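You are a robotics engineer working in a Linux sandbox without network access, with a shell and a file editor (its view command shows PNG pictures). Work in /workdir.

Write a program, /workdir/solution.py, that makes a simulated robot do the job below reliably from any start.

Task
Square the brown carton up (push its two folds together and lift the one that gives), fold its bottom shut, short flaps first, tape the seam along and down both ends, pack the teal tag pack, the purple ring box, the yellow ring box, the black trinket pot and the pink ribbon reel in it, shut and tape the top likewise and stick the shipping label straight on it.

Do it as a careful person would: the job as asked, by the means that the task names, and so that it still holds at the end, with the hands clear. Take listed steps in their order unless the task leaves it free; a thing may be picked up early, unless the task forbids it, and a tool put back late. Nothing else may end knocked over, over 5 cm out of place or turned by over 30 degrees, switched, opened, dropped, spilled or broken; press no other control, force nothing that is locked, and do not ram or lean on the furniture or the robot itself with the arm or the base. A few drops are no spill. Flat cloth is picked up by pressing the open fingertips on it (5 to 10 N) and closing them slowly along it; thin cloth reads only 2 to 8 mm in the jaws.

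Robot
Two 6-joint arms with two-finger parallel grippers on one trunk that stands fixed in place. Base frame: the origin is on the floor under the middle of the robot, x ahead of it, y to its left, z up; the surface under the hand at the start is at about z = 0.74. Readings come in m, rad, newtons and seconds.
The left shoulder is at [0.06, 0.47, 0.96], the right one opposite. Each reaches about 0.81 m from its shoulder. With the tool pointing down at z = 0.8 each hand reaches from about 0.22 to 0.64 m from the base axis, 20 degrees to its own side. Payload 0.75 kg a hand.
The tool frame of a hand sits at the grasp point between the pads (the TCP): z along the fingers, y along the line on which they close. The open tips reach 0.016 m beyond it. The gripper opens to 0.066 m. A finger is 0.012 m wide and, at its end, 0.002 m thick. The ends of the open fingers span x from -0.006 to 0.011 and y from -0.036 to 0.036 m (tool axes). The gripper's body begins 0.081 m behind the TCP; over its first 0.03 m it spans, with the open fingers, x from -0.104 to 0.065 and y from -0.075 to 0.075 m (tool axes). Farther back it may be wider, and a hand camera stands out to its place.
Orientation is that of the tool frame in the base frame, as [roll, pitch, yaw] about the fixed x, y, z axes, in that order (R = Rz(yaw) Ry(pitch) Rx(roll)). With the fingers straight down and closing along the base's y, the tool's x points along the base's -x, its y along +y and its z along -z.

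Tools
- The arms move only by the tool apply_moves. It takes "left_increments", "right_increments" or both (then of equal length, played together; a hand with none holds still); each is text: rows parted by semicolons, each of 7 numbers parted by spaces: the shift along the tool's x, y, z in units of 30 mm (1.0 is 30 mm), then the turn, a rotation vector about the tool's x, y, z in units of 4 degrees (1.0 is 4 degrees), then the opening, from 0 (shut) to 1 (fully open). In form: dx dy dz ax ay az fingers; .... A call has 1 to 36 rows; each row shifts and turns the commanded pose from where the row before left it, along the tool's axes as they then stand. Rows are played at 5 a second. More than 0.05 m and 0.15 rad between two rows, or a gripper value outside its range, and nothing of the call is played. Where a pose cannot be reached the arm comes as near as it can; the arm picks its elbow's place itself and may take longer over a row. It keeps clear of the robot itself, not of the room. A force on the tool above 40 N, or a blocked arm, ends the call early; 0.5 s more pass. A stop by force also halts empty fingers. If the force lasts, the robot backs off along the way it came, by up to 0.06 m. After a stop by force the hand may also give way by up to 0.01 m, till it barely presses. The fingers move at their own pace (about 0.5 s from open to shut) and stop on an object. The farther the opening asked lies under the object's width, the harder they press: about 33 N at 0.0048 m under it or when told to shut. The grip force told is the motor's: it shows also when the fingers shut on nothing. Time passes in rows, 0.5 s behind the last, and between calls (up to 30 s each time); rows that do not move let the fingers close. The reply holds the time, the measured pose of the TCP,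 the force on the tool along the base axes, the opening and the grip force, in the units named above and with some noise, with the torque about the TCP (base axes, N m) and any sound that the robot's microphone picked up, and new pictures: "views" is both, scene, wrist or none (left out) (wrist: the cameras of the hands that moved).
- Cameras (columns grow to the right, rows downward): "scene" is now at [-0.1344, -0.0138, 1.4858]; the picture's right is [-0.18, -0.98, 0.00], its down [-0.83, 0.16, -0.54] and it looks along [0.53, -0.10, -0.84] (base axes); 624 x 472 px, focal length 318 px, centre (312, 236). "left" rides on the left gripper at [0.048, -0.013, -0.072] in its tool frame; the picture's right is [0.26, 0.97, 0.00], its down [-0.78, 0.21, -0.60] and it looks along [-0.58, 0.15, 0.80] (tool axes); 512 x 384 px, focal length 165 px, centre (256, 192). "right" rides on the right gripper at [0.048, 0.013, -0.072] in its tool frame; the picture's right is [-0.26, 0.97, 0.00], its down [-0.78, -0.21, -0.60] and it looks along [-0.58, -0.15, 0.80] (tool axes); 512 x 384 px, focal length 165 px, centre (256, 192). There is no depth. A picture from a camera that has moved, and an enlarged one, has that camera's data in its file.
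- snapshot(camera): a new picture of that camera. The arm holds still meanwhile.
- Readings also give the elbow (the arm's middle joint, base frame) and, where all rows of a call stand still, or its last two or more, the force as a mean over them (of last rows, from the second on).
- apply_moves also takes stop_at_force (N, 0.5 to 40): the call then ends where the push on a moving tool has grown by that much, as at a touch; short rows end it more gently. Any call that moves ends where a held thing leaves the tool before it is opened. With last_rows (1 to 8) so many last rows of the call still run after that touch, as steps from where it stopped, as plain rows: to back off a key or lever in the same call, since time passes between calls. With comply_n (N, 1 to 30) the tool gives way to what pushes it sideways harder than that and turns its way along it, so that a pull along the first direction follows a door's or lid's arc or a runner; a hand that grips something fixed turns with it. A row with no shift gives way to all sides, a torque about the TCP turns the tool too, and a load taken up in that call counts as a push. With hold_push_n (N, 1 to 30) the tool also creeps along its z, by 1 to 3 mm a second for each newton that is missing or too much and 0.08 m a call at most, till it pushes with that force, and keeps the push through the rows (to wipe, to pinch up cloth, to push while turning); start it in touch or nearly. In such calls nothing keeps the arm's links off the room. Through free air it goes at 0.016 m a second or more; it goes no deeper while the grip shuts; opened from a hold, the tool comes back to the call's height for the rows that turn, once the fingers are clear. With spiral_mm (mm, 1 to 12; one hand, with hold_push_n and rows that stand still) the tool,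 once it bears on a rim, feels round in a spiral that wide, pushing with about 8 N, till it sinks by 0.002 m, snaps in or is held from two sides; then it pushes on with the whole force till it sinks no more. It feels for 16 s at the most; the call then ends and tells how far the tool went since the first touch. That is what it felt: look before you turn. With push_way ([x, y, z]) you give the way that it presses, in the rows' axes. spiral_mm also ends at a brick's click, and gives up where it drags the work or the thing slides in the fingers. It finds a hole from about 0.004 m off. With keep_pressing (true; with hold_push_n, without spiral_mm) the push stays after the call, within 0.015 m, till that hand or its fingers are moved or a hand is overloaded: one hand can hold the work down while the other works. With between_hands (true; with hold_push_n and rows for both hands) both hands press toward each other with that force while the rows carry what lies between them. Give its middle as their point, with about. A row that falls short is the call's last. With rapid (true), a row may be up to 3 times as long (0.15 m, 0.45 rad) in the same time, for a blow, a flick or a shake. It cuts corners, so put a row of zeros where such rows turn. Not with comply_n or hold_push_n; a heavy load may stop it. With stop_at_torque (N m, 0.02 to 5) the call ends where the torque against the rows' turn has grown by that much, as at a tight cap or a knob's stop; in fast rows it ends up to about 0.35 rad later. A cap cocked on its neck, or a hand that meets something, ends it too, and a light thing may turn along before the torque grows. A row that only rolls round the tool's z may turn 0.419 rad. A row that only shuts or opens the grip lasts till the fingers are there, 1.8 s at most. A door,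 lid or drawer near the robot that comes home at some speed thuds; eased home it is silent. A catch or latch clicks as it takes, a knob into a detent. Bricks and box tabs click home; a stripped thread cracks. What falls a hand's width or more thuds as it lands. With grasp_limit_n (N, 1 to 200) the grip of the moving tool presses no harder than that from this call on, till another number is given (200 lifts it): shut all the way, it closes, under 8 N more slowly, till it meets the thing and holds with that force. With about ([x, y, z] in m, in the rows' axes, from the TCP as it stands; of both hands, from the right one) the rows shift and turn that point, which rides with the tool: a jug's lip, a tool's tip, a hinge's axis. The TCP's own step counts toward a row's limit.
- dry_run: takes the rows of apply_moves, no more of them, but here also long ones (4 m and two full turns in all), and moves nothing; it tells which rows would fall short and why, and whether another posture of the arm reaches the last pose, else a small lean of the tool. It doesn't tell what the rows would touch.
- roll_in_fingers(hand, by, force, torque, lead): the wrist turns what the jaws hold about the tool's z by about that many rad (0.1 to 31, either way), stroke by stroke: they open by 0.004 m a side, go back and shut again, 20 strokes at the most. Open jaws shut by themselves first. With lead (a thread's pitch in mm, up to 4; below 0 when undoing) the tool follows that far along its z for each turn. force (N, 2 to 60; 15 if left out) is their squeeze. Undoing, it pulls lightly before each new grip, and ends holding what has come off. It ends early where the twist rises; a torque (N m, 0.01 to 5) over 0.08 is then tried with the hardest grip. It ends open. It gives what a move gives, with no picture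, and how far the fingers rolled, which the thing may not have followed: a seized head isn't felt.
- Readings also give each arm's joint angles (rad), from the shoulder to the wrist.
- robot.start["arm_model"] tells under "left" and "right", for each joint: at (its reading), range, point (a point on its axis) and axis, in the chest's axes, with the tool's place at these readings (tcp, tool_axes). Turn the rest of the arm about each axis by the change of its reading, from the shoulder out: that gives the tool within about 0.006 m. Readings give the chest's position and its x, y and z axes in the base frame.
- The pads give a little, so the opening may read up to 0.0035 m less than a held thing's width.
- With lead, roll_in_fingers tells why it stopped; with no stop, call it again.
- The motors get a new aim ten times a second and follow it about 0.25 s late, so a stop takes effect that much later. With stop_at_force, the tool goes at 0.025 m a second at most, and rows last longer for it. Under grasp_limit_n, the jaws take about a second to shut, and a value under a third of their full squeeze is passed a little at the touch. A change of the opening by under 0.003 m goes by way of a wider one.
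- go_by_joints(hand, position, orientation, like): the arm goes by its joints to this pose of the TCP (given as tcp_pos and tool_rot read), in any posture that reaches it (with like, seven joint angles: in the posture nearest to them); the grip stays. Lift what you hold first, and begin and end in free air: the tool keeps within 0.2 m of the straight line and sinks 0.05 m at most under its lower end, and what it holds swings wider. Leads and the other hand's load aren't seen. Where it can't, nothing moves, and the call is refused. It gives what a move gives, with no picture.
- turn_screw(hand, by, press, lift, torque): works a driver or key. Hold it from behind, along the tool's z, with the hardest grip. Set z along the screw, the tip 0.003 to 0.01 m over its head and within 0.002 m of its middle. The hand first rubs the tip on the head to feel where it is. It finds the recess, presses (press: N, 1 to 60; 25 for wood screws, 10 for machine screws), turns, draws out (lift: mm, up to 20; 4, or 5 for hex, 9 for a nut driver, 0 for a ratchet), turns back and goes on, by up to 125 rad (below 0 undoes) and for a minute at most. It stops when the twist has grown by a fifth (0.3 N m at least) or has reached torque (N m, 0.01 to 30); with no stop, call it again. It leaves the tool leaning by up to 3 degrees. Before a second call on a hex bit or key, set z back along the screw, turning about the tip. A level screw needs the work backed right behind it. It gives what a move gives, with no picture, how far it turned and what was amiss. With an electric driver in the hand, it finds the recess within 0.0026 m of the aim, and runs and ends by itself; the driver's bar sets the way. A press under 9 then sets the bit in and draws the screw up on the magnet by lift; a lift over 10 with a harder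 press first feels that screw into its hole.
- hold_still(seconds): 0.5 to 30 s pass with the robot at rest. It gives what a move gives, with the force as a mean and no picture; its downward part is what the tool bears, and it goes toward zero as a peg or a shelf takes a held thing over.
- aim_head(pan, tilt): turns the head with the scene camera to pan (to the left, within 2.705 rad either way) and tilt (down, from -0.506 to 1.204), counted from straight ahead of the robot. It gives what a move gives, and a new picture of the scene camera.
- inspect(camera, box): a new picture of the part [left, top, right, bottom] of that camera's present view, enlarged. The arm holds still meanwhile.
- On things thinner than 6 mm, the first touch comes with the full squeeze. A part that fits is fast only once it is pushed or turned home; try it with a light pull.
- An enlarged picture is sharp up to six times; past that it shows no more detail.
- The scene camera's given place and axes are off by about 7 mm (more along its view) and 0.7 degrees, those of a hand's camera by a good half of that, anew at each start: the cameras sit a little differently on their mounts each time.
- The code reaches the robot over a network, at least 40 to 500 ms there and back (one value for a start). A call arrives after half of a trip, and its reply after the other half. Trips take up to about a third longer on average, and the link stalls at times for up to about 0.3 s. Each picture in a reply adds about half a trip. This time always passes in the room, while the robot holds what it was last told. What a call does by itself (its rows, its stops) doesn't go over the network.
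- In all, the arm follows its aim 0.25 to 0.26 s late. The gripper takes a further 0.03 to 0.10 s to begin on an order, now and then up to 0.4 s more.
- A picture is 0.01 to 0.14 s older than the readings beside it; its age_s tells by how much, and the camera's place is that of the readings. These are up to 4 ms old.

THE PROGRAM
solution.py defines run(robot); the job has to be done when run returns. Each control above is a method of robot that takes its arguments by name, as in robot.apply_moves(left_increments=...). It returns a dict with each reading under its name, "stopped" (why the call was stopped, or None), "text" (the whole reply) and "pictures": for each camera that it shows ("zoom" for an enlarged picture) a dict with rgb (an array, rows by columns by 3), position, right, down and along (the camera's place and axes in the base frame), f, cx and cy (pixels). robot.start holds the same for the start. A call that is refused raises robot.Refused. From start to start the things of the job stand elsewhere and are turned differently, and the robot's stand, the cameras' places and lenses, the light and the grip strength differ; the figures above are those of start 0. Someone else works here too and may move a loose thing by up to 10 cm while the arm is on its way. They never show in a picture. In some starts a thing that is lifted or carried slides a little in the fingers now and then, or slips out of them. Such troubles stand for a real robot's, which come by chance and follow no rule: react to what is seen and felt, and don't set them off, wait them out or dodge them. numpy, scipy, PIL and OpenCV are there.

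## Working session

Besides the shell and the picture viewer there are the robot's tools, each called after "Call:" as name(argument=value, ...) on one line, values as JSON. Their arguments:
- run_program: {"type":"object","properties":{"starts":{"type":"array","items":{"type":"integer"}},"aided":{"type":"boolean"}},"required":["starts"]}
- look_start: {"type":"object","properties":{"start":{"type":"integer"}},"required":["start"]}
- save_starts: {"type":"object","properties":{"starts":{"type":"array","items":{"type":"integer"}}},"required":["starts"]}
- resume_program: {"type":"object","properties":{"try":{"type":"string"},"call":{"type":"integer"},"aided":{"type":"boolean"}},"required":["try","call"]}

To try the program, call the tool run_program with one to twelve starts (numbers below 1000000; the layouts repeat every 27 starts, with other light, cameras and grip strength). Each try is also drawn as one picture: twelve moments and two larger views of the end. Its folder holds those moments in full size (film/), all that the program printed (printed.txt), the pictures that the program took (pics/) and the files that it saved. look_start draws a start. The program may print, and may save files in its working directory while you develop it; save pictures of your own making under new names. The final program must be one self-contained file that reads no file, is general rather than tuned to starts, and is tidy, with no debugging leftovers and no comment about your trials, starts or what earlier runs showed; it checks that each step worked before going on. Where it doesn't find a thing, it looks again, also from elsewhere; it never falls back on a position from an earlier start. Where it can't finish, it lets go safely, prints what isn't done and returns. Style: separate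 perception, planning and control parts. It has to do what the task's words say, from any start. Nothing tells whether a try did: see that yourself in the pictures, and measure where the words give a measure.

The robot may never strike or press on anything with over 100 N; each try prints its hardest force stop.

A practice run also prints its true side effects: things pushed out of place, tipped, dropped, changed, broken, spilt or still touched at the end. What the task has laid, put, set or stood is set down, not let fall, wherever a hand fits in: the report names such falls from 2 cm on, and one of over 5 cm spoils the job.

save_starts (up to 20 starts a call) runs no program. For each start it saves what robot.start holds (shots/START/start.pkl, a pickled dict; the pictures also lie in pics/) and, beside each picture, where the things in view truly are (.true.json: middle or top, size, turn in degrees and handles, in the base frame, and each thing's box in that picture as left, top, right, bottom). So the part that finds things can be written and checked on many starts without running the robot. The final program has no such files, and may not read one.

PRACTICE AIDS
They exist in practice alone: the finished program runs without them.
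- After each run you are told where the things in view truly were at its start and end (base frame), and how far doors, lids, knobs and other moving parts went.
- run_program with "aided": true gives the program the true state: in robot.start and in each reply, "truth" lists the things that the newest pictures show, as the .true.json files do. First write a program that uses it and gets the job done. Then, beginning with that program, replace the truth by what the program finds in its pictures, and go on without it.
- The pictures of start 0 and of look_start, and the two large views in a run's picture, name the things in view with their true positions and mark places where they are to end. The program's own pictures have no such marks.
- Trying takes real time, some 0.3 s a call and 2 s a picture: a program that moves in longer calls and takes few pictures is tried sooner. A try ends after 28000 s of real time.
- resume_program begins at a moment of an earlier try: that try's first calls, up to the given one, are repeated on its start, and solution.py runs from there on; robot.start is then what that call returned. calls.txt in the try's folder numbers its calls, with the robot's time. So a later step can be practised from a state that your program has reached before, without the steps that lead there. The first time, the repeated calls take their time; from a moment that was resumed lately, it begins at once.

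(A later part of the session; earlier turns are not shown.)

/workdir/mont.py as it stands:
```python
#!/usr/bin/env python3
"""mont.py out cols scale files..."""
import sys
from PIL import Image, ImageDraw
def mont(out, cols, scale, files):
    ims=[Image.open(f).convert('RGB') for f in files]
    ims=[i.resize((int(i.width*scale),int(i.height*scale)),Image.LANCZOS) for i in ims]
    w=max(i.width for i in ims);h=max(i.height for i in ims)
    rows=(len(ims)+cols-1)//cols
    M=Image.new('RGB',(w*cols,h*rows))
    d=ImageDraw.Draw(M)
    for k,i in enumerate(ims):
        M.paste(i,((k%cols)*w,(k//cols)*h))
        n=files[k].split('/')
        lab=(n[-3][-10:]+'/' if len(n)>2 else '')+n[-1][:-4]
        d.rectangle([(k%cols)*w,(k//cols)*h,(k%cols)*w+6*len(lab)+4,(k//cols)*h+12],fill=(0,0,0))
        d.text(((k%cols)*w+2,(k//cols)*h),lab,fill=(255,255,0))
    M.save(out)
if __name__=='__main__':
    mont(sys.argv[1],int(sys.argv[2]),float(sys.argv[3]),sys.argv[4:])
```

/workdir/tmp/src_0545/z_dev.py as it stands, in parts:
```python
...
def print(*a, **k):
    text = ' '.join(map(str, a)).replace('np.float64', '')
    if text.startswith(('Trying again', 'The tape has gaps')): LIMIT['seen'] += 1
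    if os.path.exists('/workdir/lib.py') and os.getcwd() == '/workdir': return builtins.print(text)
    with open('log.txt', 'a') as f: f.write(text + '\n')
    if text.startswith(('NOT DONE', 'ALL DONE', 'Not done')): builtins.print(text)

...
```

View /workdir/runs/082_start9/film.png

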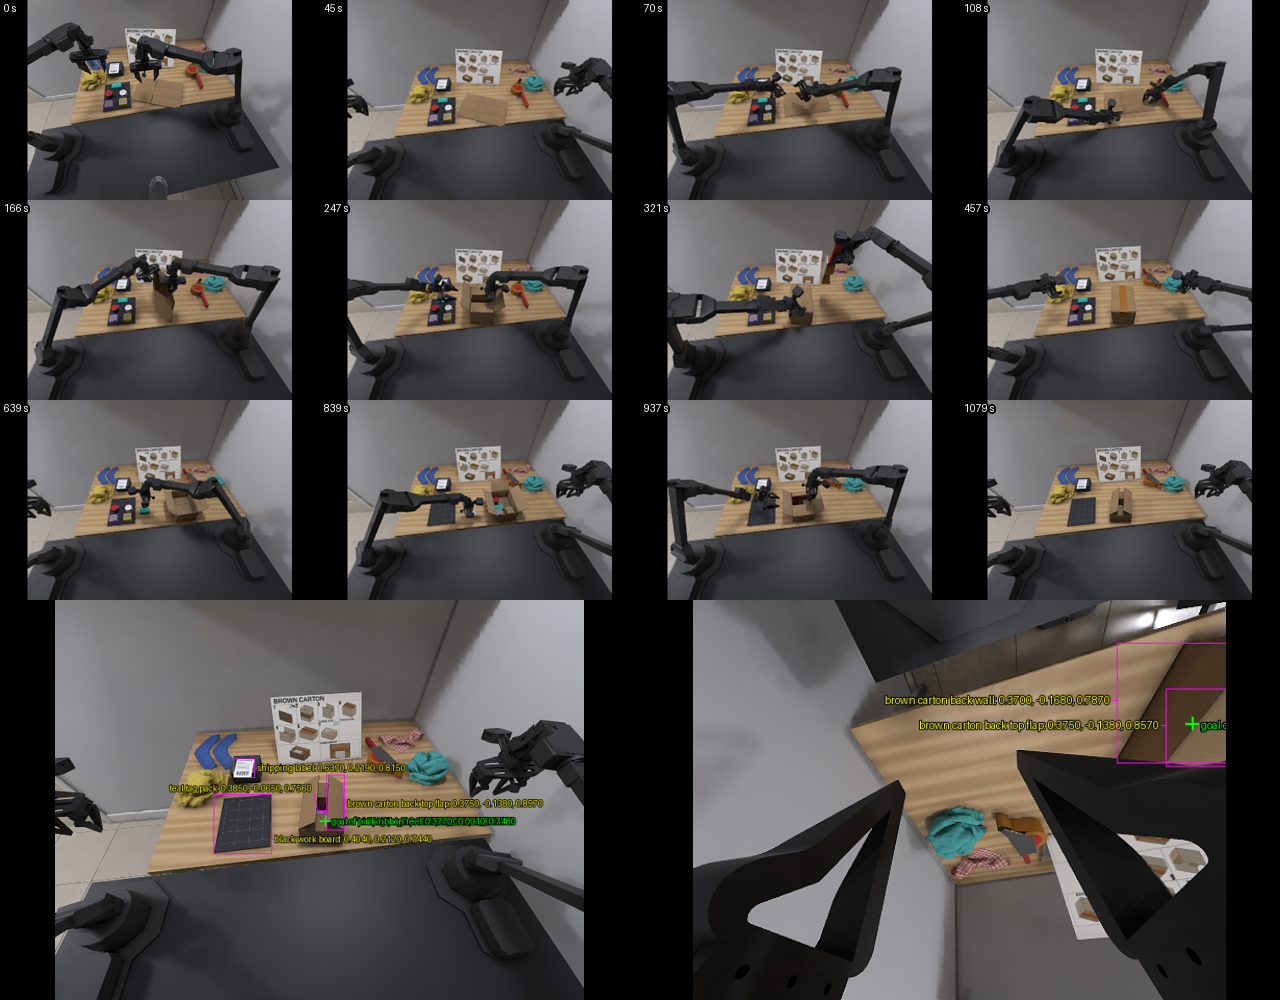

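```bash
cd /workdir && W=200 ./lg 82 9 'step 11' | tail -30; cat runs/082_start9/printed.txt
```

```text
== step 11 call 466 t 901 
  SEE upright 0.383 -0.096 -0 sh93 fl [-58 -33 -54 -37] q0.63 | err [-2.  3.  2.] btf=-52 ltf=-27 bw=93
  [creased] l e[-0. -4.  5.] F[-3.  5.  3.] w0.0 | r e[ 3. -1.  8.] F[-8. -6. 11.] w0.0 rtf=117 ltf=116 rw=87 lw=87 lbf=90 rbf=90 bw=93 fbf=90
== step 11 call 474 t 928 
  SEE upright 0.379 -0.095 -1 sh93 fl [-58  70 -55  67] q0.70 | err [-3.  2.  2.] btf=-52 bw=93
  [wedged] r e[-4. -2. -4.] F[-2. -2.  8.] w37.4 bw=92 ftf=-55 btf=-52 bbf=90 ltf=90 rtf=79 fbf=90 rbf=90
  [closed] l e[ 4. -2.  1.] F[ 2. -2. 14.] w66.0 ftf=90 bw=93 bbf=90 btf=-52 ltf=95 rtf=90 fbf=90 rbf=90
  [closed] r e[ 1. -6. -0.] F[-2. -2.  5.] w65.9 ftf=90 btf=90 ltf=90 rtf=90 bw=93 fbf=90 bbf=90 lw=87
  [straddled] l e[ 3.  3. -3.] F[ 3. -3. 22.] w65.9 ltf=90 lw=87 ftf=90 btf=90 lbf=90 bw=93 fbf=90 bbf=90
  SEE upright 0.382 -0.093 -7 sh91 fl [90 95 90 95] q0.00 | err [-1.  2.  2.] ltf=90 lw=87 ftf=90 btf=90 lbf=90 bw=93 fbf=90 bbf=90
  tape [ 0.684 -0.389  0.74 ] 45 q0.15 c0.05 
  tape [ 0.662 -0.398  0.74 ] 38 q0.24 c0.02 
  tape [ 0.684 -0.39   0.74 ] 49 q0.16 c0.05 
  tape [ 0.662 -0.397  0.74 ] 38 q0.25 c0.02 
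  tape [ 0.684 -0.391  0.74 ] 30 q0.20 c0.04 
Trying again, as the tape gun is not to be seen.
== step 11 call 509 t 1010 
  SEE upright 0.380 -0.091 -8 sh92 fl [49 90 50 89] q0.72 | err [-2.  2.  2.] btf=51 bw=93
  [closed] l e[ 1. -1.  0.] F[-1.  2. 17.] w66.0 ftf=90 btf=51 ltf=90 rtf=90 fbf=90 bw=93 bbf=90 lw=87
  [closed] r e[ 2. -1.  0.] F[-2. -2. 14.] w65.9 ftf=90 btf=90 ltf=90 rtf=90 bw=93 fbf=90 bbf=90 lw=87
  [straddled] l e[-2. -0. -4.] F[-2.  1. 26.] w65.8 ltf=90 lw=87 ftf=90 btf=90 lbf=90 bw=93 fbf=90 bbf=90
  SEE upright 0.381 -0.094 -8 sh91 fl [90 95 90 95] q0.00 | err [-1.  2.  2.] ltf=90 lw=87 ftf=90 btf=90 lbf=90 bw=93 fbf=90 bbf=90
  tape [ 0.663 -0.397  0.74 ] 49 q0.23 c0.05 
  tape [ 0.661 -0.397  0.74 ] 39 q0.25 c0.02 
  tape [ 0.685 -0.388  0.74 ] 32 q0.15 c0.04 
  tape [ 0.662 -0.397  0.74 ] 38 q0.26 c0.02 
  tape [ 0.683 -0.391  0.74 ] 30 q0.21 c0.04 
Trying again, as the tape gun is not to be seen.
NOT DONE: halted in step 11
== step 11 call 536 t 1079 end
NOT DONE: halted in step 11
```

```bash
cd /workdir && grep -l -E "left the tool" runs/*/log.txt runs/*/printed.txt 2>/dev/null; grep -H -E -B1 "left the tool" runs/*/log.txt | cut -c1-330; ls runs | sed 's/_start/ /' | awk '$1>=60{a[$2]=a[$2]" "$1} END{for(k in a) print k":"a[k]}' | sort -n; for f in runs/082_start*/log.txt; do echo $f; grep -E "^Trying" $f | cut -c1-110; done
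```

```text
runs/070_start7/log.txt
runs/082_start2/log.txt
runs/082_start9/log.txt
runs/070_start7/log.txt-  SEE upended 0.413 -0.122 -8 sh30 fl [-20   2   3   1] q0.46 | err [ -3. -16.  -0.] bbf=-3 bw=159 rw=21 btf=-2 lbf=-21
runs/070_start7/log.txt:Trying again, as a move was stopped: stopped in row 6 (left hand): the held thing left the tool; the commanded pose is now the measured one.
--
runs/082_start2/log.txt-  tape [ 0.53  -0.507  0.74 ] -5 q0.57 c0.32 err [-2. -3.]
runs/082_start2/log.txt:  TEXT #526 stopped in row 14 (right hand): the held thing left the tool; the commanded pose is now the measured one
runs/082_start2/log.txt-  ASTRAY #526 range(0, 14) {'right': (array([-0.15, -0.03,  2.44,  2.05,  0.02,  1.05]), array([-0.15,  0.02,  2.42,  1.94,  0.02,  1.16]), array([ 0.448, -0.524,  0.88 ]), array([-3.5,  0.2,  1.5]))} [] ['seal1910', 'tape2033', 'take_gun2002', 'glide454']
runs/082_start2/log.txt:Trying again, as a move ended early: stopped in row 14 (right hand): the held thing left the tool; the commanded pose is now the measured one.
--
runs/082_start9/log.txt-   roll [-139  -48] l45 f[0. 0.] e[-12  -2 -12] true[-15  -4 -13] l40 give[0 0 0] trim[-6  2  1] a34 q0.62 w23.2 
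runs/082_start9/log.txt:  TEXT #232 stopped in row 27 (right hand): the held thing left the tool; the commanded pose is now the measured one
runs/082_start9/log.txt-  ASTRAY #232 range(0, 36) {'right': (array([ 0.19, -0.2 ,  2.18, -1.28,  0.58, -1.02]), array([ 0.37, -0.24,  1.79, -0.03,  0.98, -1.16]), array([ 0.436, -0.329,  1.11 ]), array([-1.2, -0.7, -1.9]))} [] ['seal1910', 'tape2068', 'put_gun_back2016', 'glide454']
runs/082_start9/log.txt:Trying again, as a move ended early: stopped in row 27 (right hand): the held thing left the tool; the commanded pose is now the measured one.
0: 066 067 069 070 072 079 082
1: 066 067 068 069 070 080
2: 066 072 073 074 075 076 077 078 079 080 082
3: 072 080 081 082
4: 066 072 082
5: 072 080
6: 066 082
7: 060 061 062 063 064 065 067 069 070 071 072 079 082
8: 082
9: 082
10: 066 067 069 070 080
11: 066 080
12: 066 082
13: 082
runs/082_start0/log.txt
Trying again, as a move ended early: stopped in row 3 (right hand): the force on the tool passed its limit at 
Trying again, as a move ended early: the arm did not follow.
Trying again, as the label is still on the feeder.
Trying again, as the carton is no longer where it was seen.
runs/082_start12/log.txt
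Trying again, as a move ended early: the arm did not follow.
Trying again, as the left flap does not go down.
Trying again, as a move ended early: stopped in row 17 (left hand): the force on the tool passed its limit at 
runs/082_start13/log.txt
Trying again, as a move ended early: the arm did not follow.
Trying again, as the teal tag pack is no longer where it was seen.
Trying again, as the label is still on the feeder.
Trying again, as the label is no longer where it was seen.
runs/082_start2/log.txt
Trying again, as a move ended early: stopped in row 14 (right hand): the held thing left the tool; the command
Trying again, as the label is still on the feeder.
Trying again, as the shipping label is not to be seen.
Trying again, as the shipping label is not to be seen.
runs/082_start3/log.txt
Trying again, as the pink ribbon reel is no longer where it was seen.
Trying again, as a move ended early: stopped in row 17 (left hand): the force on the tool passed its limit at 
runs/082_start4/log.txt
Trying again, as a move ended early: the arm did not follow.
runs/082_start6/log.txt
Trying again, as the tape gun is out of reach.
runs/082_start7/log.txt
Trying again, as the yellow ring box is no longer where it was seen.
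runs/082_start8/log.txt
Trying again, as the yellow ring box is no longer where it was seen.
runs/082_start9/log.txt
Trying again, as a move ended early: stopped in row 27 (right hand): the held thing left the tool; the command
Trying again, as the teal tag pack is not in the fingers.
Trying again, as the tape gun is not to be seen.
Trying again, as the tape gun is not to be seen.
```

```bash
cd /workdir && ./py <<'EOF'
import glob
for f in sorted(glob.glob('runs/082_start9/p*.pic'))[-3:]: print(f)
print(sorted(glob.glob('runs/082_start9/v05*'))[:12])
EOF
ls runs/082_start9/pics | tail -12; cat runs/082_start9/pics/$(ls runs/082_start9/pics | grep json | tail -1) | head -30
```

```text
runs/082_start9/p0510.pic
runs/082_start9/p0512.pic
runs/082_start9/p0527.pic
['runs/082_start9/v0500_120.jpg', 'runs/082_start9/v0500_121.jpg', 'runs/082_start9/v0501_122.jpg', 'runs/082_start9/v0501_123.jpg', 'runs/082_start9/v0503_124.jpg', 'runs/082_start9/v0503_125.jpg', 'runs/082_start9/v0506_126.jpg', 'runs/082_start9/v0510_127.jpg', 'runs/082_start9/v0512_128.jpg', 'runs/082_start9/v0527_129.jpg', 'runs/082_start9/v0527_130.jpg', 'runs/082_start9/v0528_131.jpg']
561_zoom.json
561_zoom.png
563_zoom.json
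563_zoom.png
579_zoom.json
579_zoom.png
580_zoom.json
580_zoom.png
582_zoom.json
582_zoom.png
584_right.json
584_right.png
{"position": [0.37, -0.1883, 1.0068], "right": [-0.3307, 0.9423, 0.0512], "down": [0.6303, 0.1802, 0.7552], "along": [0.7024, 0.2819, -0.6535], "f": 165.0, "cx": 256.0, "cy": 192.0, "age_s": 0.03}
```

```bash
cd /workdir && python3 mont.py tmp/m.png 2 1.0 runs/082_start9/pics/580_zoom.png runs/082_start9/pics/584_right.png runs/082_start9/pics/582_zoom.png runs/082_start9/film/06_321s.png; ls runs/077*/; cat runs/077*/printed.txt | tail -5
```

```text
calls.txt
ck_0284edge.pkl
ck_0305taped.pkl
far.pic
film
film.png
log.txt
pics
printed.txt
solution.py
ALL DONE
```

View /workdir/tmp/m.png

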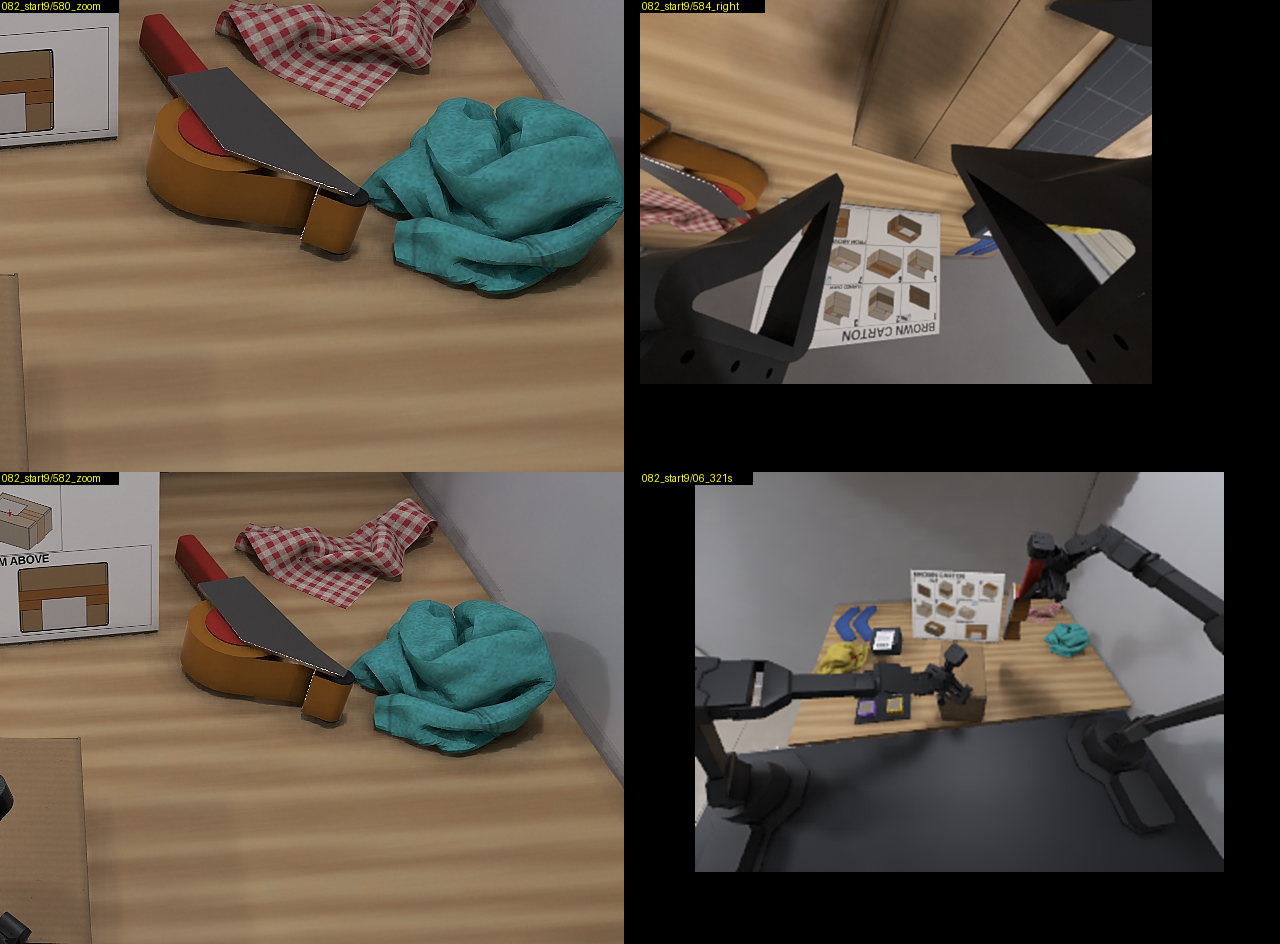

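```bash
cd /workdir && for s in 3 12; do echo "--- $s"; W=330 ./lg 82 $s 'step 11' 'tape \[' | head -32; done; for s in 0 2 3 4 6 7 8 12 13; do echo "-- $s"; grep -E "^  tape \[|gun down" runs/082_start$s/log.txt | awk '$0~/gun down/ || $0~/q0\.[4-9]/' | cut -c1-75 | head -9; done
```

```text
--- 3
== step 11 call 491 t 1129 
  SEE upright 0.365 -0.293 0 sh92 fl [-59 -24 -51 -38] q0.56 | err [-1. -5.  2.] btf=-54 ltf=-26 bw=92 lw=88 lbf=90 bbf=90 rtf=-34
  pinch [2.7, 2.5]
== step 11 call 502 t 1156 
  SEE upright 0.381 -0.100 -0 sh93 fl [-62 -24 -53 -39] q0.59 | err [-2. -5.  2.] btf=-50 ltf=-26 bw=92
  [creased] l e[-1. -4.  3.] F[-2.  6.  3.] w0.0 | r e[ 3. -1.  8.] F[-6. -5.  6.] w0.0 rtf=117 ltf=117 rw=88 lw=88 lbf=90 rbf=90 bw=92 fbf=90
== step 11 call 510 t 1186 
  SEE upright 0.378 -0.101 -2 sh93 fl [-62  67 -53  66] q0.68 | err [-1. -4.  2.] btf=-50 bw=92
  [wedged] r e[ 3. -2.  3.] F[-4. -3. 15.] w39.6 bw=92 ftf=-56 btf=-50 bbf=90 ltf=86 rtf=64 rbf=90 fbf=90
  ASTRAY #519 range(0, 17) {'left': (array([-0.86,  0.75,  1.41, -1.36,  0.62,  1.8 ]), array([-0.75,  0.71,  1.48, -1.61,  0.72,  2.03]), array([ 0.418, -0.043,  0.894]), array([ 1.6, -0.2, -0.3]))} [] ['seal1909', 'fold1954', 'close1940', 'move425']
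Trying again, as a move ended early: stopped in row 17 (left hand): the force on the tool passed its limit at 44 N (the readings are from after the stop); the commanded pose is now the measured one.
== step 11 call 520 t 1217 
  SEE upright 0.408 -0.132 -6 sh93 fl [ -9  68 -52  37] q0.67 | err [-1. -5.  2.] btf=-50 bw=92
  pinch [2.3, 2.5]
== step 11 call 537 t 1258 
  SEE upright 0.383 -0.100 -0 sh93 fl [-26  69 -64  57] q0.64 | err [-0. -5.  2.] btf=-58 bw=92
  [creased] l e[ 5. -0.  5.] F[-2.  6.  2.] w0.1 | r e[ 2. -1.  4.] F[-7. -5.  7.] w0.0 rtf=117 ltf=114 rw=88 lw=88 rbf=90 lbf=90 bw=92 bbf=90
== step 11 call 545 t 1287 
  SEE upright 0.384 -0.100 -0 sh93 fl [-26  68 -65  69] q0.66 | err [-1. -4.  2.] btf=-57 bw=92
  [wedged] r e[-3. -5. -8.] F[-1.  2.  3.] w45.2 bw=92 bbf=90 ftf=-25 btf=-57 ltf=102 rtf=90 fbf=90 lbf=90
  [closed] l e[ 5. -2. -0.] F[-1.  1. 17.] w65.8 ftf=90 bw=92 bbf=90 rtf=91 btf=-57 ltf=102 fbf=90 lbf=90
  [closed] r e[ 1. -5.  1.] F[-1. -1.  7.] w66.0 btf=90 ftf=90 rtf=90 bw=92 ltf=90 fbf=90 bbf=90 rw=88
  MISS left 0.019 [ 0.3047 -0.0957  0.9255] [ 0.3129 -0.0834  0.9133]
  [straddled] l e[ 7.  5. -4.] F[ 2. -3. 23.] w65.8 ltf=90 lw=88 ftf=90 btf=90 lbf=90 bw=92 fbf=90 bbf=90
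  SEE upright 0.380 -0.092 -2 sh91 fl [90 95 90 95] q0.00 | err [-0. -5.  2.] ltf=90 lw=88 ftf=90 btf=90 lbf=90 bw=92 fbf=90 bbf=90
  tape [ 0.519 -0.5    0.74 ] 3 q0.58 c0.40 
== step 11 call 583 t 1389 gun
  #591 heard: rip, snap, rip
== step 11 call 622 t 1464 edge
  #633 heard: rip, snap, rip
  #637 heard: snap
  [gun down] r e[ 2. -1.  2.] F[-4.  1.  0.] w21.8 bw=92 bbf=90 btf=90 rtf=90
--- 12
== step 11 call 447 t 1057 
  SEE upright 0.366 -0.277 0 sh92 fl [-59 -28 -54 -37] q0.59 | err [-3. -4.  2.] btf=-55 ltf=-29 bw=92 lw=88 lbf=90 bbf=90 rtf=-33
  pinch [2.3, 2.6]
== step 11 call 458 t 1084 
  SEE upright 0.385 -0.097 1 sh93 fl [-60 -27 -55 -36] q0.58 | err [-3. -3.  2.] btf=-53
  [creased] l e[-0. -3.  2.] F[-2.  5.  4.] w0.1 | r e[2. 0. 7.] F[-7. -5.  5.] w0.3 ltf=119 rtf=117 lw=88 rw=88 lbf=90 rbf=90 bw=92 fbf=90
== step 11 call 466 t 1114 
  SEE upright 0.385 -0.099 -2 sh93 fl [-61  70 -54  67] q0.68 | err [-4. -4.  2.] btf=-53 bw=92
  [wedged] r e[ 1. -2.  3.] F[-5. -4. 17.] w39.3 bw=92 ftf=-56 btf=-53 bbf=90 ltf=85 rtf=65 rbf=90
  ASTRAY #475 range(0, 17) {'left': (array([-0.84,  0.76,  1.4 , -1.35,  0.63,  1.79]), array([-0.74,  0.71,  1.46, -1.56,  0.72,  1.98]), array([ 0.423, -0.041,  0.895]), array([ 0.6, -0.4, -0.8]))} [] ['seal1909', 'fold1954', 'close1940', 'move425']
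Trying again, as a move ended early: stopped in row 17 (left hand): the force on the tool passed its limit at 43 N (the readings are from after the stop); the commanded pose is now the measured one.
== step 11 call 476 t 1143 
  SEE upright 0.412 -0.128 -5 sh92 fl [ -8  69 -55  59] q0.68 | err [-5. -3.  2.] btf=-53 bw=92
  pinch [2.3, 2.3]
== step 11 call 493 t 1183 
  SEE upright 0.382 -0.099 -0 sh92 fl [-26  70 -59  59] q0.63 | err [-4. -4.  2.] btf=-58
  MISS right 0.019 [ 0.5599 -0.0906  0.8865] [ 0.556  -0.0923  0.8683]
  [creased] l e[ 2. -4.  1.] F[-2.  5.  3.] w0.0 | r e[1. 2. 8.] F[-5. -3.  3.] w0.0 ltf=120 rtf=115 lw=88 rw=88 lbf=90 rbf=90 bw=92 fbf=90
== step 11 call 501 t 1212 
  SEE upright 0.382 -0.099 -0 sh92 fl [-26  72 -60  68] q0.63 | err [-4. -3.  2.] btf=-58 bw=92
  [wedged] r e[-0. -4. -7.] F[-1.  1.  2.] w43.8 bw=92 ftf=-25 bbf=90 btf=-58 ltf=98 rtf=90 fbf=90 lbf=90
  [closed] l e[ 3. -1.  0.] F[-2.  4. 16.] w66.1 ftf=90 bw=92 bbf=90 btf=-58 rtf=91 ltf=99 fbf=90 lbf=90
  [closed] r e[ 3. -4.  1.] F[-2. -2.  8.] w65.9 btf=90 ftf=90 bw=92 rtf=90 ltf=90 fbf=90 bbf=90 rw=88
  MISS left 0.019 [ 0.3027 -0.0946  0.9255] [ 0.3117 -0.0821  0.9136]
  [straddled] l e[ 6.  4. -4.] F[ 2. -4. 24.] w66.1 ltf=90 lw=88 ftf=90 btf=90 lbf=90 bw=92 fbf=90 bbf=90
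  SEE upright 0.381 -0.091 -2 sh91 fl [90 95 90 95] q0.00 | err [-2. -3.  2.] ltf=90 lw=88 ftf=90 btf=90 lbf=90 bw=92 fbf=90 bbf=90
  tape [ 0.52  -0.519  0.74 ] -1 q0.60 c0.40 
== step 11 call 539 t 1313 gun
  #547 heard: snap, rip
== step 11 call 580 t 1389 edge
  #591 heard: rip, snap, rip
  #595 heard: snap
-- 0
  tape [ 0.541 -0.537  0.74 ] -0 q0.57 c0.42 err [ 6. -1.]
  tape [ 0.539 -0.537  0.74 ] -0 q0.59 c0.43 
  tape [ 0.536 -0.534  0.74 ] 1 q0.52 c0.38 err [2. 1.]
  [gun down] r e[ 1. -1.  1.] F[-4.  1.  0.] w21.6 bw=93
  tape [ 0.544 -0.539  0.74 ] -1 q0.59 c0.43 
  tape [ 0.541 -0.537  0.74 ] 0 q0.54 c0.40 err [1. 1.]
  [gun down] r e[1. 1. 1.] F[-2.  0. -1.] w21.8 bw=93 bbf=90 btf=90
-- 2
  tape [ 0.515 -0.506  0.74 ] -6 q0.56 c0.38 err [-5. -3.]
  tape [ 0.515 -0.506  0.74 ] -6 q0.60 c0.40 
  tape [ 0.517 -0.506  0.74 ] -5 q0.57 c0.29 err [-3. -3.]
  [gun down] r e[ 2. -1.  2.] F[-4. -0.  1.] w22.1 bw=91 bbf=90 lw=89 lbf=9
  tape [ 0.527 -0.507  0.74 ] -6 q0.58 c0.41 
  tape [ 0.53  -0.507  0.74 ] -5 q0.57 c0.32 err [-2. -3.]
  tape [ 0.5   -0.534  0.74 ] -6 q0.56 c0.39 
  tape [ 0.502 -0.533  0.74 ] -4 q0.55 c0.29 err [-2. -2.]
  [gun down] r e[2. 0. 2.] F[-4.  1.  2.] w21.8 bw=92 bbf=90 btf=90 rtf=90
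-- 3
  tape [ 0.512 -0.502  0.74 ] 6 q0.55 c0.39 err [-5. -5.]
  tape [ 0.512 -0.502  0.74 ] 5 q0.57 c0.40 err [-5. -5.]
  tape [ 0.512 -0.501  0.74 ] 7 q0.55 c0.34 err [-5. -5.]
  [gun down] r e[ 2. -1.  1.] F[-3.  2. -0.] w21.8 bw=178
  tape [ 0.514 -0.534  0.74 ] 4 q0.57 c0.39 
  tape [ 0.515 -0.533  0.74 ] 6 q0.55 c0.35 err [-4. -5.]
  [gun down] r e[2. 1. 1.] F[-4.  1.  2.] w21.6 bw=92 bbf=90
  tape [ 0.519 -0.5    0.74 ] 3 q0.58 c0.40 
  tape [ 0.52  -0.499  0.74 ] 5 q0.54 c0.32 err [-5. -5.]
-- 4
  tape [ 0.52  -0.424  0.74 ] 3 q0.56 c0.37 err [5. 5.]
  tape [ 0.519 -0.424  0.74 ] 2 q0.60 c0.37 
  tape [ 0.518 -0.422  0.74 ] 3 q0.57 c0.21 err [4. 7.]
  [gun down] r e[ 2. -0.  2.] F[-3. -1.  1.] w21.6 bw=92 lw=88 bbf=90 lbf=9
  tape [ 0.527 -0.427  0.74 ] 2 q0.59 c0.38 
  tape [ 0.525 -0.426  0.74 ] 3 q0.55 c0.19 err [4. 7.]
  [gun down] r e[ 2. -1.  1.] F[-4.  0.  1.] w21.7 bw=93 bbf=90 btf=90 rtf=
-- 6
  tape [ 0.565 -0.482  0.74 ] -1 q0.58 c0.38 err [4. 3.]
  tape [ 0.563 -0.482  0.74 ] -1 q0.60 c0.40 
  tape [ 0.563 -0.483  0.74 ] 1 q0.56 c0.30 err [2. 1.]
  [gun down] r e[2. 1. 2.] F[-4.  1.  1.] w21.5 bw=92 bbf=90 lw=88
  tape [ 0.569 -0.479  0.74 ] -1 q0.58 c0.39 
  tape [ 0.568 -0.48   0.74 ] -0 q0.57 c0.29 err [2. 1.]
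  [gun down] r e[2. 0. 2.] F[-3.  0.  2.] w22.1 bw=92 bbf=90 btf=90 rw=88 r
  tape [ 0.577 -0.477  0.74 ] -1 q0.59 c0.39 
  tape [ 0.576 -0.479  0.74 ] 0 q0.56 c0.29 err [2. 1.]
-- 7
  tape [ 0.567 -0.409  0.74 ] -2 q0.56 c0.39 err [-4.  0.]
  tape [ 0.567 -0.409  0.74 ] -2 q0.59 c0.41 
  tape [ 0.57  -0.411  0.74 ] -1 q0.55 c0.36 err [-1. -2.]
  [gun down] r e[ 3. -1.  3.] F[-4. -0.  2.] w21.7 bw=92 lw=88 bbf=90 lbf=9
  tape [ 0.575 -0.411  0.74 ] -3 q0.56 c0.40 
  tape [ 0.578 -0.413  0.74 ] -1 q0.57 c0.35 err [-1. -3.]
  [gun down] r e[ 2. -0.  2.] F[-2.  0.  2.] w21.9 bw=93 bbf=90 btf=90 rw=8
-- 8
  tape [ 0.504 -0.439  0.74 ] -1 q0.59 c0.38 err [-7. -4.]
  tape [ 0.504 -0.438  0.74 ] -1 q0.60 c0.38 
  tape [ 0.504 -0.437  0.74 ] 1 q0.55 c0.29 err [-7. -3.]
  [gun down] r e[3. 1. 2.] F[-3. -0. -0.] w22.0 bw=93 bbf=90 lw=87 lbf=90
  tape [ 0.517 -0.44   0.74 ] -1 q0.60 c0.39 
  tape [ 0.518 -0.438  0.74 ] 0 q0.54 c0.33 err [-6. -2.]
  [gun down] r e[ 2. -0.  2.] F[-3. -0.  1.] w22.0 bw=93 bbf=90 btf=90 rtf=
-- 12
  tape [ 0.513 -0.516  0.74 ] -0 q0.57 c0.38 err [-6.  0.]
  tape [ 0.514 -0.517  0.74 ] -0 q0.59 c0.40 
  tape [ 0.516 -0.518  0.74 ] 1 q0.56 c0.35 err [-3. -3.]
  [gun down] r e[ 1. -1.  1.] F[-4.  0.  0.] w21.8 bw=92 bbf=90
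  tape [ 0.52  -0.519  0.74 ] -1 q0.60 c0.40 
  tape [ 0.521 -0.52   0.74 ] 0 q0.56 c0.35 err [-4. -2.]
  [gun down] r e[ 2. -1.  1.] F[-4.  2.  2.] w21.5 bw=92 bbf=90 btf=90
-- 13
  tape [ 0.509 -0.531  0.74 ] -1 q0.56 c0.37 err [-3.  3.]
  tape [ 0.508 -0.531  0.74 ] -1 q0.59 c0.38 
  tape [ 0.507 -0.533  0.74 ] 0 q0.59 c0.32 err [-4.  1.]
  [gun down] r e[1. 0. 1.] F[-2.  0.  0.] w21.7 bw=92 bbf=90
  tape [ 0.515 -0.527  0.74 ] -2 q0.58 c0.38 
  tape [ 0.514 -0.528  0.74 ] -1 q0.57 c0.31 err [-4.  1.]
  [gun down] r e[1. 0. 1.] F[-3.  1. -0.] w21.7 bw=93 bbf=90 btf=90 rtf=90
```

```bash
cd /workdir && for f in runs/08[012]_start*/log.txt; do grep -B3 -A1 '\[wedged\]' $f | grep -E 'SEE|wedged|closed|ASTRAY|Trying' | sed -E 's/ (bw|lw|rw|bbf|fbf|ftf|btf)=-?[0-9]+//g' | awk -v f=${f:5:11} '/SEE/{s=$2" "$3" "$5" "$7" "$8" "$9" "$10" "$11" err"$15$16$17} /wedged/{w=$0; getline n; print f, s, substr(w,13), "|", substr(n,1,36)}'; done | cut -c1-200
```

```text
080_start10 upended 0.363 -7 fl [-37 67 -59 69] err[1.-1.  e[-2. -2. -3.] F[2. 1. 7.] w36.4 rbf=86 lbf=90 |   [closed] l e[2. 1. 3.] F[-2.  2. 1
080_start11 upended 0.368 -4 fl [-35 69 -59 65] err[-5.3.-0.]  e[-1. -3. -7.] F[1. 2. 3.] w44.3 rbf=96 lbf=96 |   [closed] l e[ 1. -1.  1.] F[-1.  1
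080_start11 upright 0.384 -1 fl [-58 70 -53 67] err[-6.3.2.]  e[ -3.  -4. -10.] F[ 0. -1.  1.] w46.5 rtf=95 ltf=101 rbf=90 |   [closed] l e[ 3. -1. -1.] F[-0.  2
080_start2/ upended 0.360 -5 fl [-38 67 -59 11] err[-0.-3.-0.]  e[ -2.  -3. -10.] F[2. 0. 2.] w45.6 rbf=97 lbf=102 |   [closed] l e[5. 0. 2.] F[-1.  1. 1
080_start3/ upended 0.359 -6 fl [-38 65 -72 67] err[-1.-3.-0.]  e[ -3.  -2. -12.] F[3. 1. 2.] w45.8 lbf=109 rbf=94 |   [closed] l e[3. 1. 2.] F[ 2. -1. 1
080_start3/ upright 0.377 -2 fl [-61 66 -54 66] err[-2.-3.2.]  e[ -1.  -7. -11.] F[0. 1. 2.] w37.9 rtf=89 ltf=97 rbf=90 |   [closed] l e[3. 1. 1.] F[-1.  2. 1
080_start5/ upended 0.365 -6 fl [-38 68 -63 40] err[8.-4.  e[-1. -3. -8.] F[ 2. -1.  4.] w45.7 lbf=104 rbf=90 |   [closed] l e[ 2. -1.  5.] F[ 0.  0
082_start0/ upended 0.365 -3 fl [-39 69 -67 68] err[2.-2.  e[-2. -3. -8.] F[ 1. -0.  4.] w45.0 rbf=93 lbf=102 |   [closed] l e[ 3. -1.  3.] F[ 0.  1
082_start0/ upright 0.382 -1 fl [-60 68 -57 66] err[0.-1.  e[-1. -3. -7.] F[2. 2. 3.] w44.4 rtf=94 ltf=97 rbf=90 |   [closed] l e[3. 0. 1.] F[-1.  2. 1
082_start12 upended 0.373 -4 fl [-36 70 -67 68] err[-2.-3.-0.]  e[-1. -1. -8.] F[2. 1. 3.] w37.2 rbf=92 lbf=92 |   [closed] l e[  3.   8. -26.] F[ 0.
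082_start12 upended 0.365 1 fl [-29 71 -57 40] err[-3.-5.-0.]  e[ -2.  -4. -11.] F[1. 0. 1.] w48.0 rbf=98 lbf=103 |   [closed] l e[ 1. -3.  1.] F[-1.  2
082_start12 upright 0.385 -2 fl [-61 70 -54 67] err[-4.-4.2.]  e[ 1. -2.  3.] F[-5. -4. 17.] w39.3 ltf=85 rtf=65 rbf=90 |   SEE upright 0.382 -0.099 -0 sh92 f
082_start12 upright 0.385 -2 fl [-61 70 -54 67] err[-4.-4.2.]  e[-0. -4. -7.] F[-1.  1.  2.] w43.8 ltf=98 rtf=90 lbf=90 |   [closed] l e[ 3. -1.  0.] F[-2.  4
082_start13 upended 0.370 -6 fl [-36 68 -54 42] err[-2.-1.-0.]  e[ 2. -4. -7.] F[1. 0. 5.] w46.1 rbf=93 lbf=102 |   [closed] l e[ 1. -1.  3.] F[-2.  3
082_start13 upright 0.386 -2 fl [-56 71 -54 67] err[-3.0.2.]  e[-1. -4. -8.] F[2. 2. 3.] w44.7 rtf=93 ltf=99 rbf=90 |   [closed] l e[ 1. -1. -0.] F[-1.  1
082_start2/ upended 0.360 -7 fl [-38 66 -60 68] err[-1.-3.-0.]  e[ -2.  -4. -11.] F[2. 1. 2.] w46.3 rbf=98 lbf=101 |   [closed] l e[ 1. -2.  1.] F[-0.  1
082_start2/ upright 0.385 -4 fl [-57 69 -51 67] err[-2.-3.2.]  e[-1. -3. -2.] F[-0. -2.  9.] w35.0 ltf=85 rtf=80 rbf=90 lbf=90 |   [closed] l e[ 5.  1. -1.] F[-1.  2
082_start3/ upended 0.361 -4 fl [-37 67 -67 9] err[0.-4.  e[ -2.  -4. -10.] F[-1.  0.  1.] w46.7 rbf=98 lbf=101 |   [closed] l e[-1. -3.  3.] F[-2.  3
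082_start3/ upright 0.378 -2 fl [-62 67 -53 66] err[-1.-4.2.]  e[ 3. -2.  3.] F[-4. -3. 15.] w39.6 ltf=86 rtf=64 rbf=90 |   SEE upright 0.384 -0.100 -0 sh93 f
082_start3/ upright 0.378 -2 fl [-62 67 -53 66] err[-1.-4.2.]  e[-3. -5. -8.] F[-1.  2.  3.] w45.2 ltf=102 rtf=90 lbf=90 |   [closed] l e[ 5. -2. -0.] F[-1.  1
082_start4/ upended 0.371 -7 fl [-39 69 -63 68] err[-0.5.-0.]  e[-2. -2. -9.] F[1. 1. 2.] w45.2 lbf=103 rbf=92 |   [closed] l e[ 0. -0.  2.] F[-0. -0
082_start4/ upright 0.379 -3 fl [-59 69 -62 66] err[-2.5.2.]  e[ -3.  -5. -11.] F[ 1.  0. -0.] w45.7 rtf=97 ltf=100 rbf=90 |   [closed] l e[3. 0. 0.] F[-0.  1. 1
082_start6/ upended 0.363 0 fl [-37 67 -55 69] err[0.-0.  e[-2. -4. -9.] F[0. 1. 3.] w37.5 rbf=93 lbf=94 |   [closed] l e[ 1. -3.  3.] F[-2.  2
082_start6/ upright 0.385 -4 fl [-55 70 -53 65] err[-0.2.2.]  e[ -2.  -2. -11.] F[ 0. -0.  1.] w46.3 ltf=104 rtf=94 lbf=90 |   [closed] l e[ 3.  0. -0.] F[-1.  1
082_start7/ upended 0.362 -6 fl [-38 67 -61 65] err[-1.-1.-0.]  e[-3. -2. -7.] F[1. 1. 2.] w44.4 rbf=97 lbf=96 |   [closed] l e[ 3. -3.  2.] F[-1.  0
082_start7/ upright 0.386 -3 fl [-60 69 -54 64] err[-2.-1.2.]  e[ 0. -3. -6.] F[2. 1. 3.] w41.7 rtf=89 ltf=95 rbf=90 |   [closed] l e[4. 1. 0.] F[-1.  2. 1
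082_start8/ upended 0.362 -5 fl [-38 68 -64 67] err[-3.-3.-0.]  e[-3. -3. -9.] F[1. 1. 3.] w36.7 rbf=90 lbf=96 |   [closed] l e[3. 1. 2.] F[-2.  3. 1
082_start8/ upright 0.384 -0 fl [-58 70 -56 66] err[-4.-3.2.]  e[ 0. -3. -3.] F[2. 3. 4.] w42.8 rtf=91 ltf=92 rbf=90 |   [closed] l e[3. 0. 1.] F[-2.  3. 1
082_start9/ upended 0.358 -6 fl [-38 68 -60 33] err[-1.2.-0.]  e[ -4.  -3. -11.] F[1. 1. 1.] w46.3 rbf=99 lbf=101 |   [closed] l e[ 5. -2.  3.] F[-0.  1
082_start9/ upright 0.379 -1 fl [-58 70 -55 67] err[-3.2.2.]  e[-4. -2. -4.] F[-2. -2.  8.] w37.4 ltf=90 rtf=79 rbf=90 |   [closed] l e[ 4. -2.  1.] F[ 2. -2
```

```bash
cd /workdir && W=260 ./lg 82 12 'step 2 call 8' 'tape \[' | head -40; for s in 0 4 13; do grep -E "ASTRAY" runs/082_start$s/log.txt | cut -c1-520; done
```

```text
== step 2 call 87 t 174 
  SEE lying 0.453 -0.144 -92 sh28 fl [0 0 0 0] q0.56 | err [-4. -3. -0.] lbf=-21 lw=28 bw=152
  pinch [2.8]
  [hanging] r e[-0. -3. -5.] F[ 4.  4. -0.] w2.6 bw=142 lbf=-21 lw=38
  SEE upended 0.408 -0.094 0 sh37 fl [  2   3  -5 -30] q0.53 | err [ 4. -3. -8.] bbf=-3 bw=144 rw=36 lbf=-21
  pinch [7.4, 2.8]
  ASTRAY #109 range(0, 8) {'left': (array([-0.99,  0.29,  1.77, -0.24,  0.34, -0.91]), array([-0.95,  0.28,  1.93, -1.47,  0.17,  0.28]), array([0.347, 0.014, 0.936]), array([ 0.4, -0.1, -1.6])), 'right': (array([ 0.27,  0.14,  2.2 ,  1.31,  1.01, -0.62]), arr
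Trying again, as a move ended early: the arm did not follow.
== step 2 call 112 t 245 
  SEE upended 0.365 -0.091 0 sh90 fl [-36   1 -63 -27] q0.65 | err [-2. -3. -0.] bbf=-55 bw=90
== step 3 call 113 t 245 
  SEE upended 0.365 -0.091 0 sh90 fl [-36   1 -57 -27] q0.67 | err [-2. -4. -0.] bbf=-55 bw=90
  [creased] l e[-1. -5.  8.] F[-1.  2.  5.] w0.0 | r e[ 8. -4.  3.] F[-3. -3.  4.] w0.1 rbf=123 lbf=120 rw=88 lw=88 bw=92 bbf=-55
== step 3 call 121 t 277 
  SEE upended 0.373 -0.092 -4 sh87 fl [-36  70 -67  68] q0.67 | err [-2. -3. -0.] bbf=-54 bw=92 rbf=70
  [wedged] r e[-1. -1. -8.] F[2. 1. 3.] w37.2 bw=92 fbf=-36 bbf=-54 rbf=92 lbf=92 rw=88 lw=88
  [closed] l e[  3.   8. -26.] F[ 0. -0.  2.] w66.0 fbf=-27 rbf=106 lbf=96 bw=91 rw=89 lw=89 bbf=-54
Trying again, as the left flap does not go down.
== step 3 call 132 t 307 
  SEE upended 0.375 -0.147 -1 sh90 fl [-28  71 -55  68] q0.65 | err [-2. -5. -0.] bbf=-54 bw=90 rbf=70 rw=90 lbf=68
  pinch [2.2, 2.6]
== step 3 call 145 t 338 
  SEE upended 0.365 -0.096 0 sh89 fl [-29  71 -57  41] q0.63 | err [-3. -4. -0.] bbf=-55 bw=92 rbf=70
  [creased] l e[ 2. -1.  4.] F[-2.  6.  3.] w0.1 | r e[1. 1. 4.] F[-5. -2.  2.] w0.0 rbf=120 lbf=121 lw=88 rw=88 bw=92 fbf=-29
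== step 3 call 153 t 368 
  SEE upended 0.365 -0.095 1 sh89 fl [-29  71 -57  40] q0.64 | err [-3. -5. -0.] bbf=-55 bw=92 rbf=70
  [wedged] r e[ -2.  -4. -11.] F[1. 0. 1.] w48.0 bw=92 fbf=-29 bbf=-55 rbf=98 lbf=103 rw=88 lw=88
  [closed] l e[ 1. -3.  1.] F[-1.  2. 18.] w65.9 fbf=91 bw=93 lbf=106 rbf=94 bbf=-54 btf=3 lw=87 rw=87
  [closed] r e[3. 1. 2.] F[-2. -2. 16.] w66.0 bbf=90 fbf=90 bw=93 lbf=90 rbf=90 lw=87 rw=87 ftf=17
  [straddled] l e[ 0.  1. -3.] F[-1. -1. 25.] w65.9 rbf=90 rw=87 bbf=90 fbf=90 bw=93 lbf=90 ftf=14
  SEE upended 0.361 -0.096 -0 sh89 fl [90 95 90 95] q0.00 | err [-6. -4.  2.] rbf=90 rw=87 bbf=90 fbf=90 bw=93 lbf=90 ftf=14
  tape [ 0.514 -0.517  0.74 ] -0 q0.59 c0.40 
  ASTRAY #46 range(0, 9) {'left': (array([-0.94,  1.  ,  1.08, -0.15,  0.45,  0.23]), array([-1.02,  0.96,  1.14, -0.07,  0.41,  0.09]), array([ 0.4  , -0.092,  0.77 ]), array([ 1.5, -2.1,  1.6])), 'right': (array([0.46, 0.54, 1.89, 0.3 , 0.51, 0.74]), array([0.5 , 0.41, 2.14, 0.36, 0.42, 0.7 ]), array([ 0.382, -0.261,  0.771]), array([4.4, 2.4, 1.2]))} [] ['persist1547', 'square_up1683', 'drag1712', 'move425']
  ASTRAY #121 range(0, 8) {'left': (array([-0.99,  0.29,  1.77, -0.24,  0.34, -0.91]), array([-0.96,  0.27,  1.92, -1.41,  0.18,  0.22]), array([0.341, 0.01 , 0.941]), array([ 0.9, -5.2, -2.8])), 'right': (array([ 0.27,  0.14,  2.2 ,  1.31,  1.01, -0.62]), array([ 0.22,  0.25,  2.26,  1.52,  1.16, -0.88]), array([ 0.361, -0.215,  0.926]), array([-1.7,  3.3, -2.7]))} ["left hand out of reach, approached as far as the arm can: row 6 (row 6: the arm can't take that pose from this posture; short by 0.003 m and 0.035 ra
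  ASTRAY #137 range(0, 8) {'left': (array([-0.99,  0.29,  1.77, -0.24,  0.34, -0.91]), array([-0.95,  0.27,  1.92, -1.42,  0.18,  0.23]), array([0.344, 0.01 , 0.94 ]), array([ 1.3, -1.5, -2.8])), 'right': (array([ 0.27,  0.14,  2.2 ,  1.31,  1.01, -0.62]), array([ 0.22,  0.25,  2.25,  1.51,  1.16, -0.88]), array([ 0.363, -0.214,  0.926]), array([-1.2,  0.5, -1.2]))} ["left hand out of reach, approached as far as the arm can: row 6 (row 6: the arm can't take that pose from this posture; short by 0.004 m and 0.035 ra
  ASTRAY #111 range(0, 8) {'left': (array([-0.99,  0.29,  1.77, -0.24,  0.34, -0.91]), array([-0.96,  0.28,  1.91, -1.37,  0.18,  0.18]), array([0.342, 0.009, 0.937]), array([ 1.2, -3.5, -3.1])), 'right': (array([ 0.27,  0.14,  2.2 ,  1.31,  1.01, -0.62]), array([ 0.22,  0.25,  2.25,  1.51,  1.17, -0.88]), array([ 0.361, -0.214,  0.926]), array([-1.6,  2.1, -3.4]))} ["left hand out of reach, approached as far as the arm can: row 6 (row 6: the arm can't take that pose from this posture; short by 0.003 m and 0.035 ra
```

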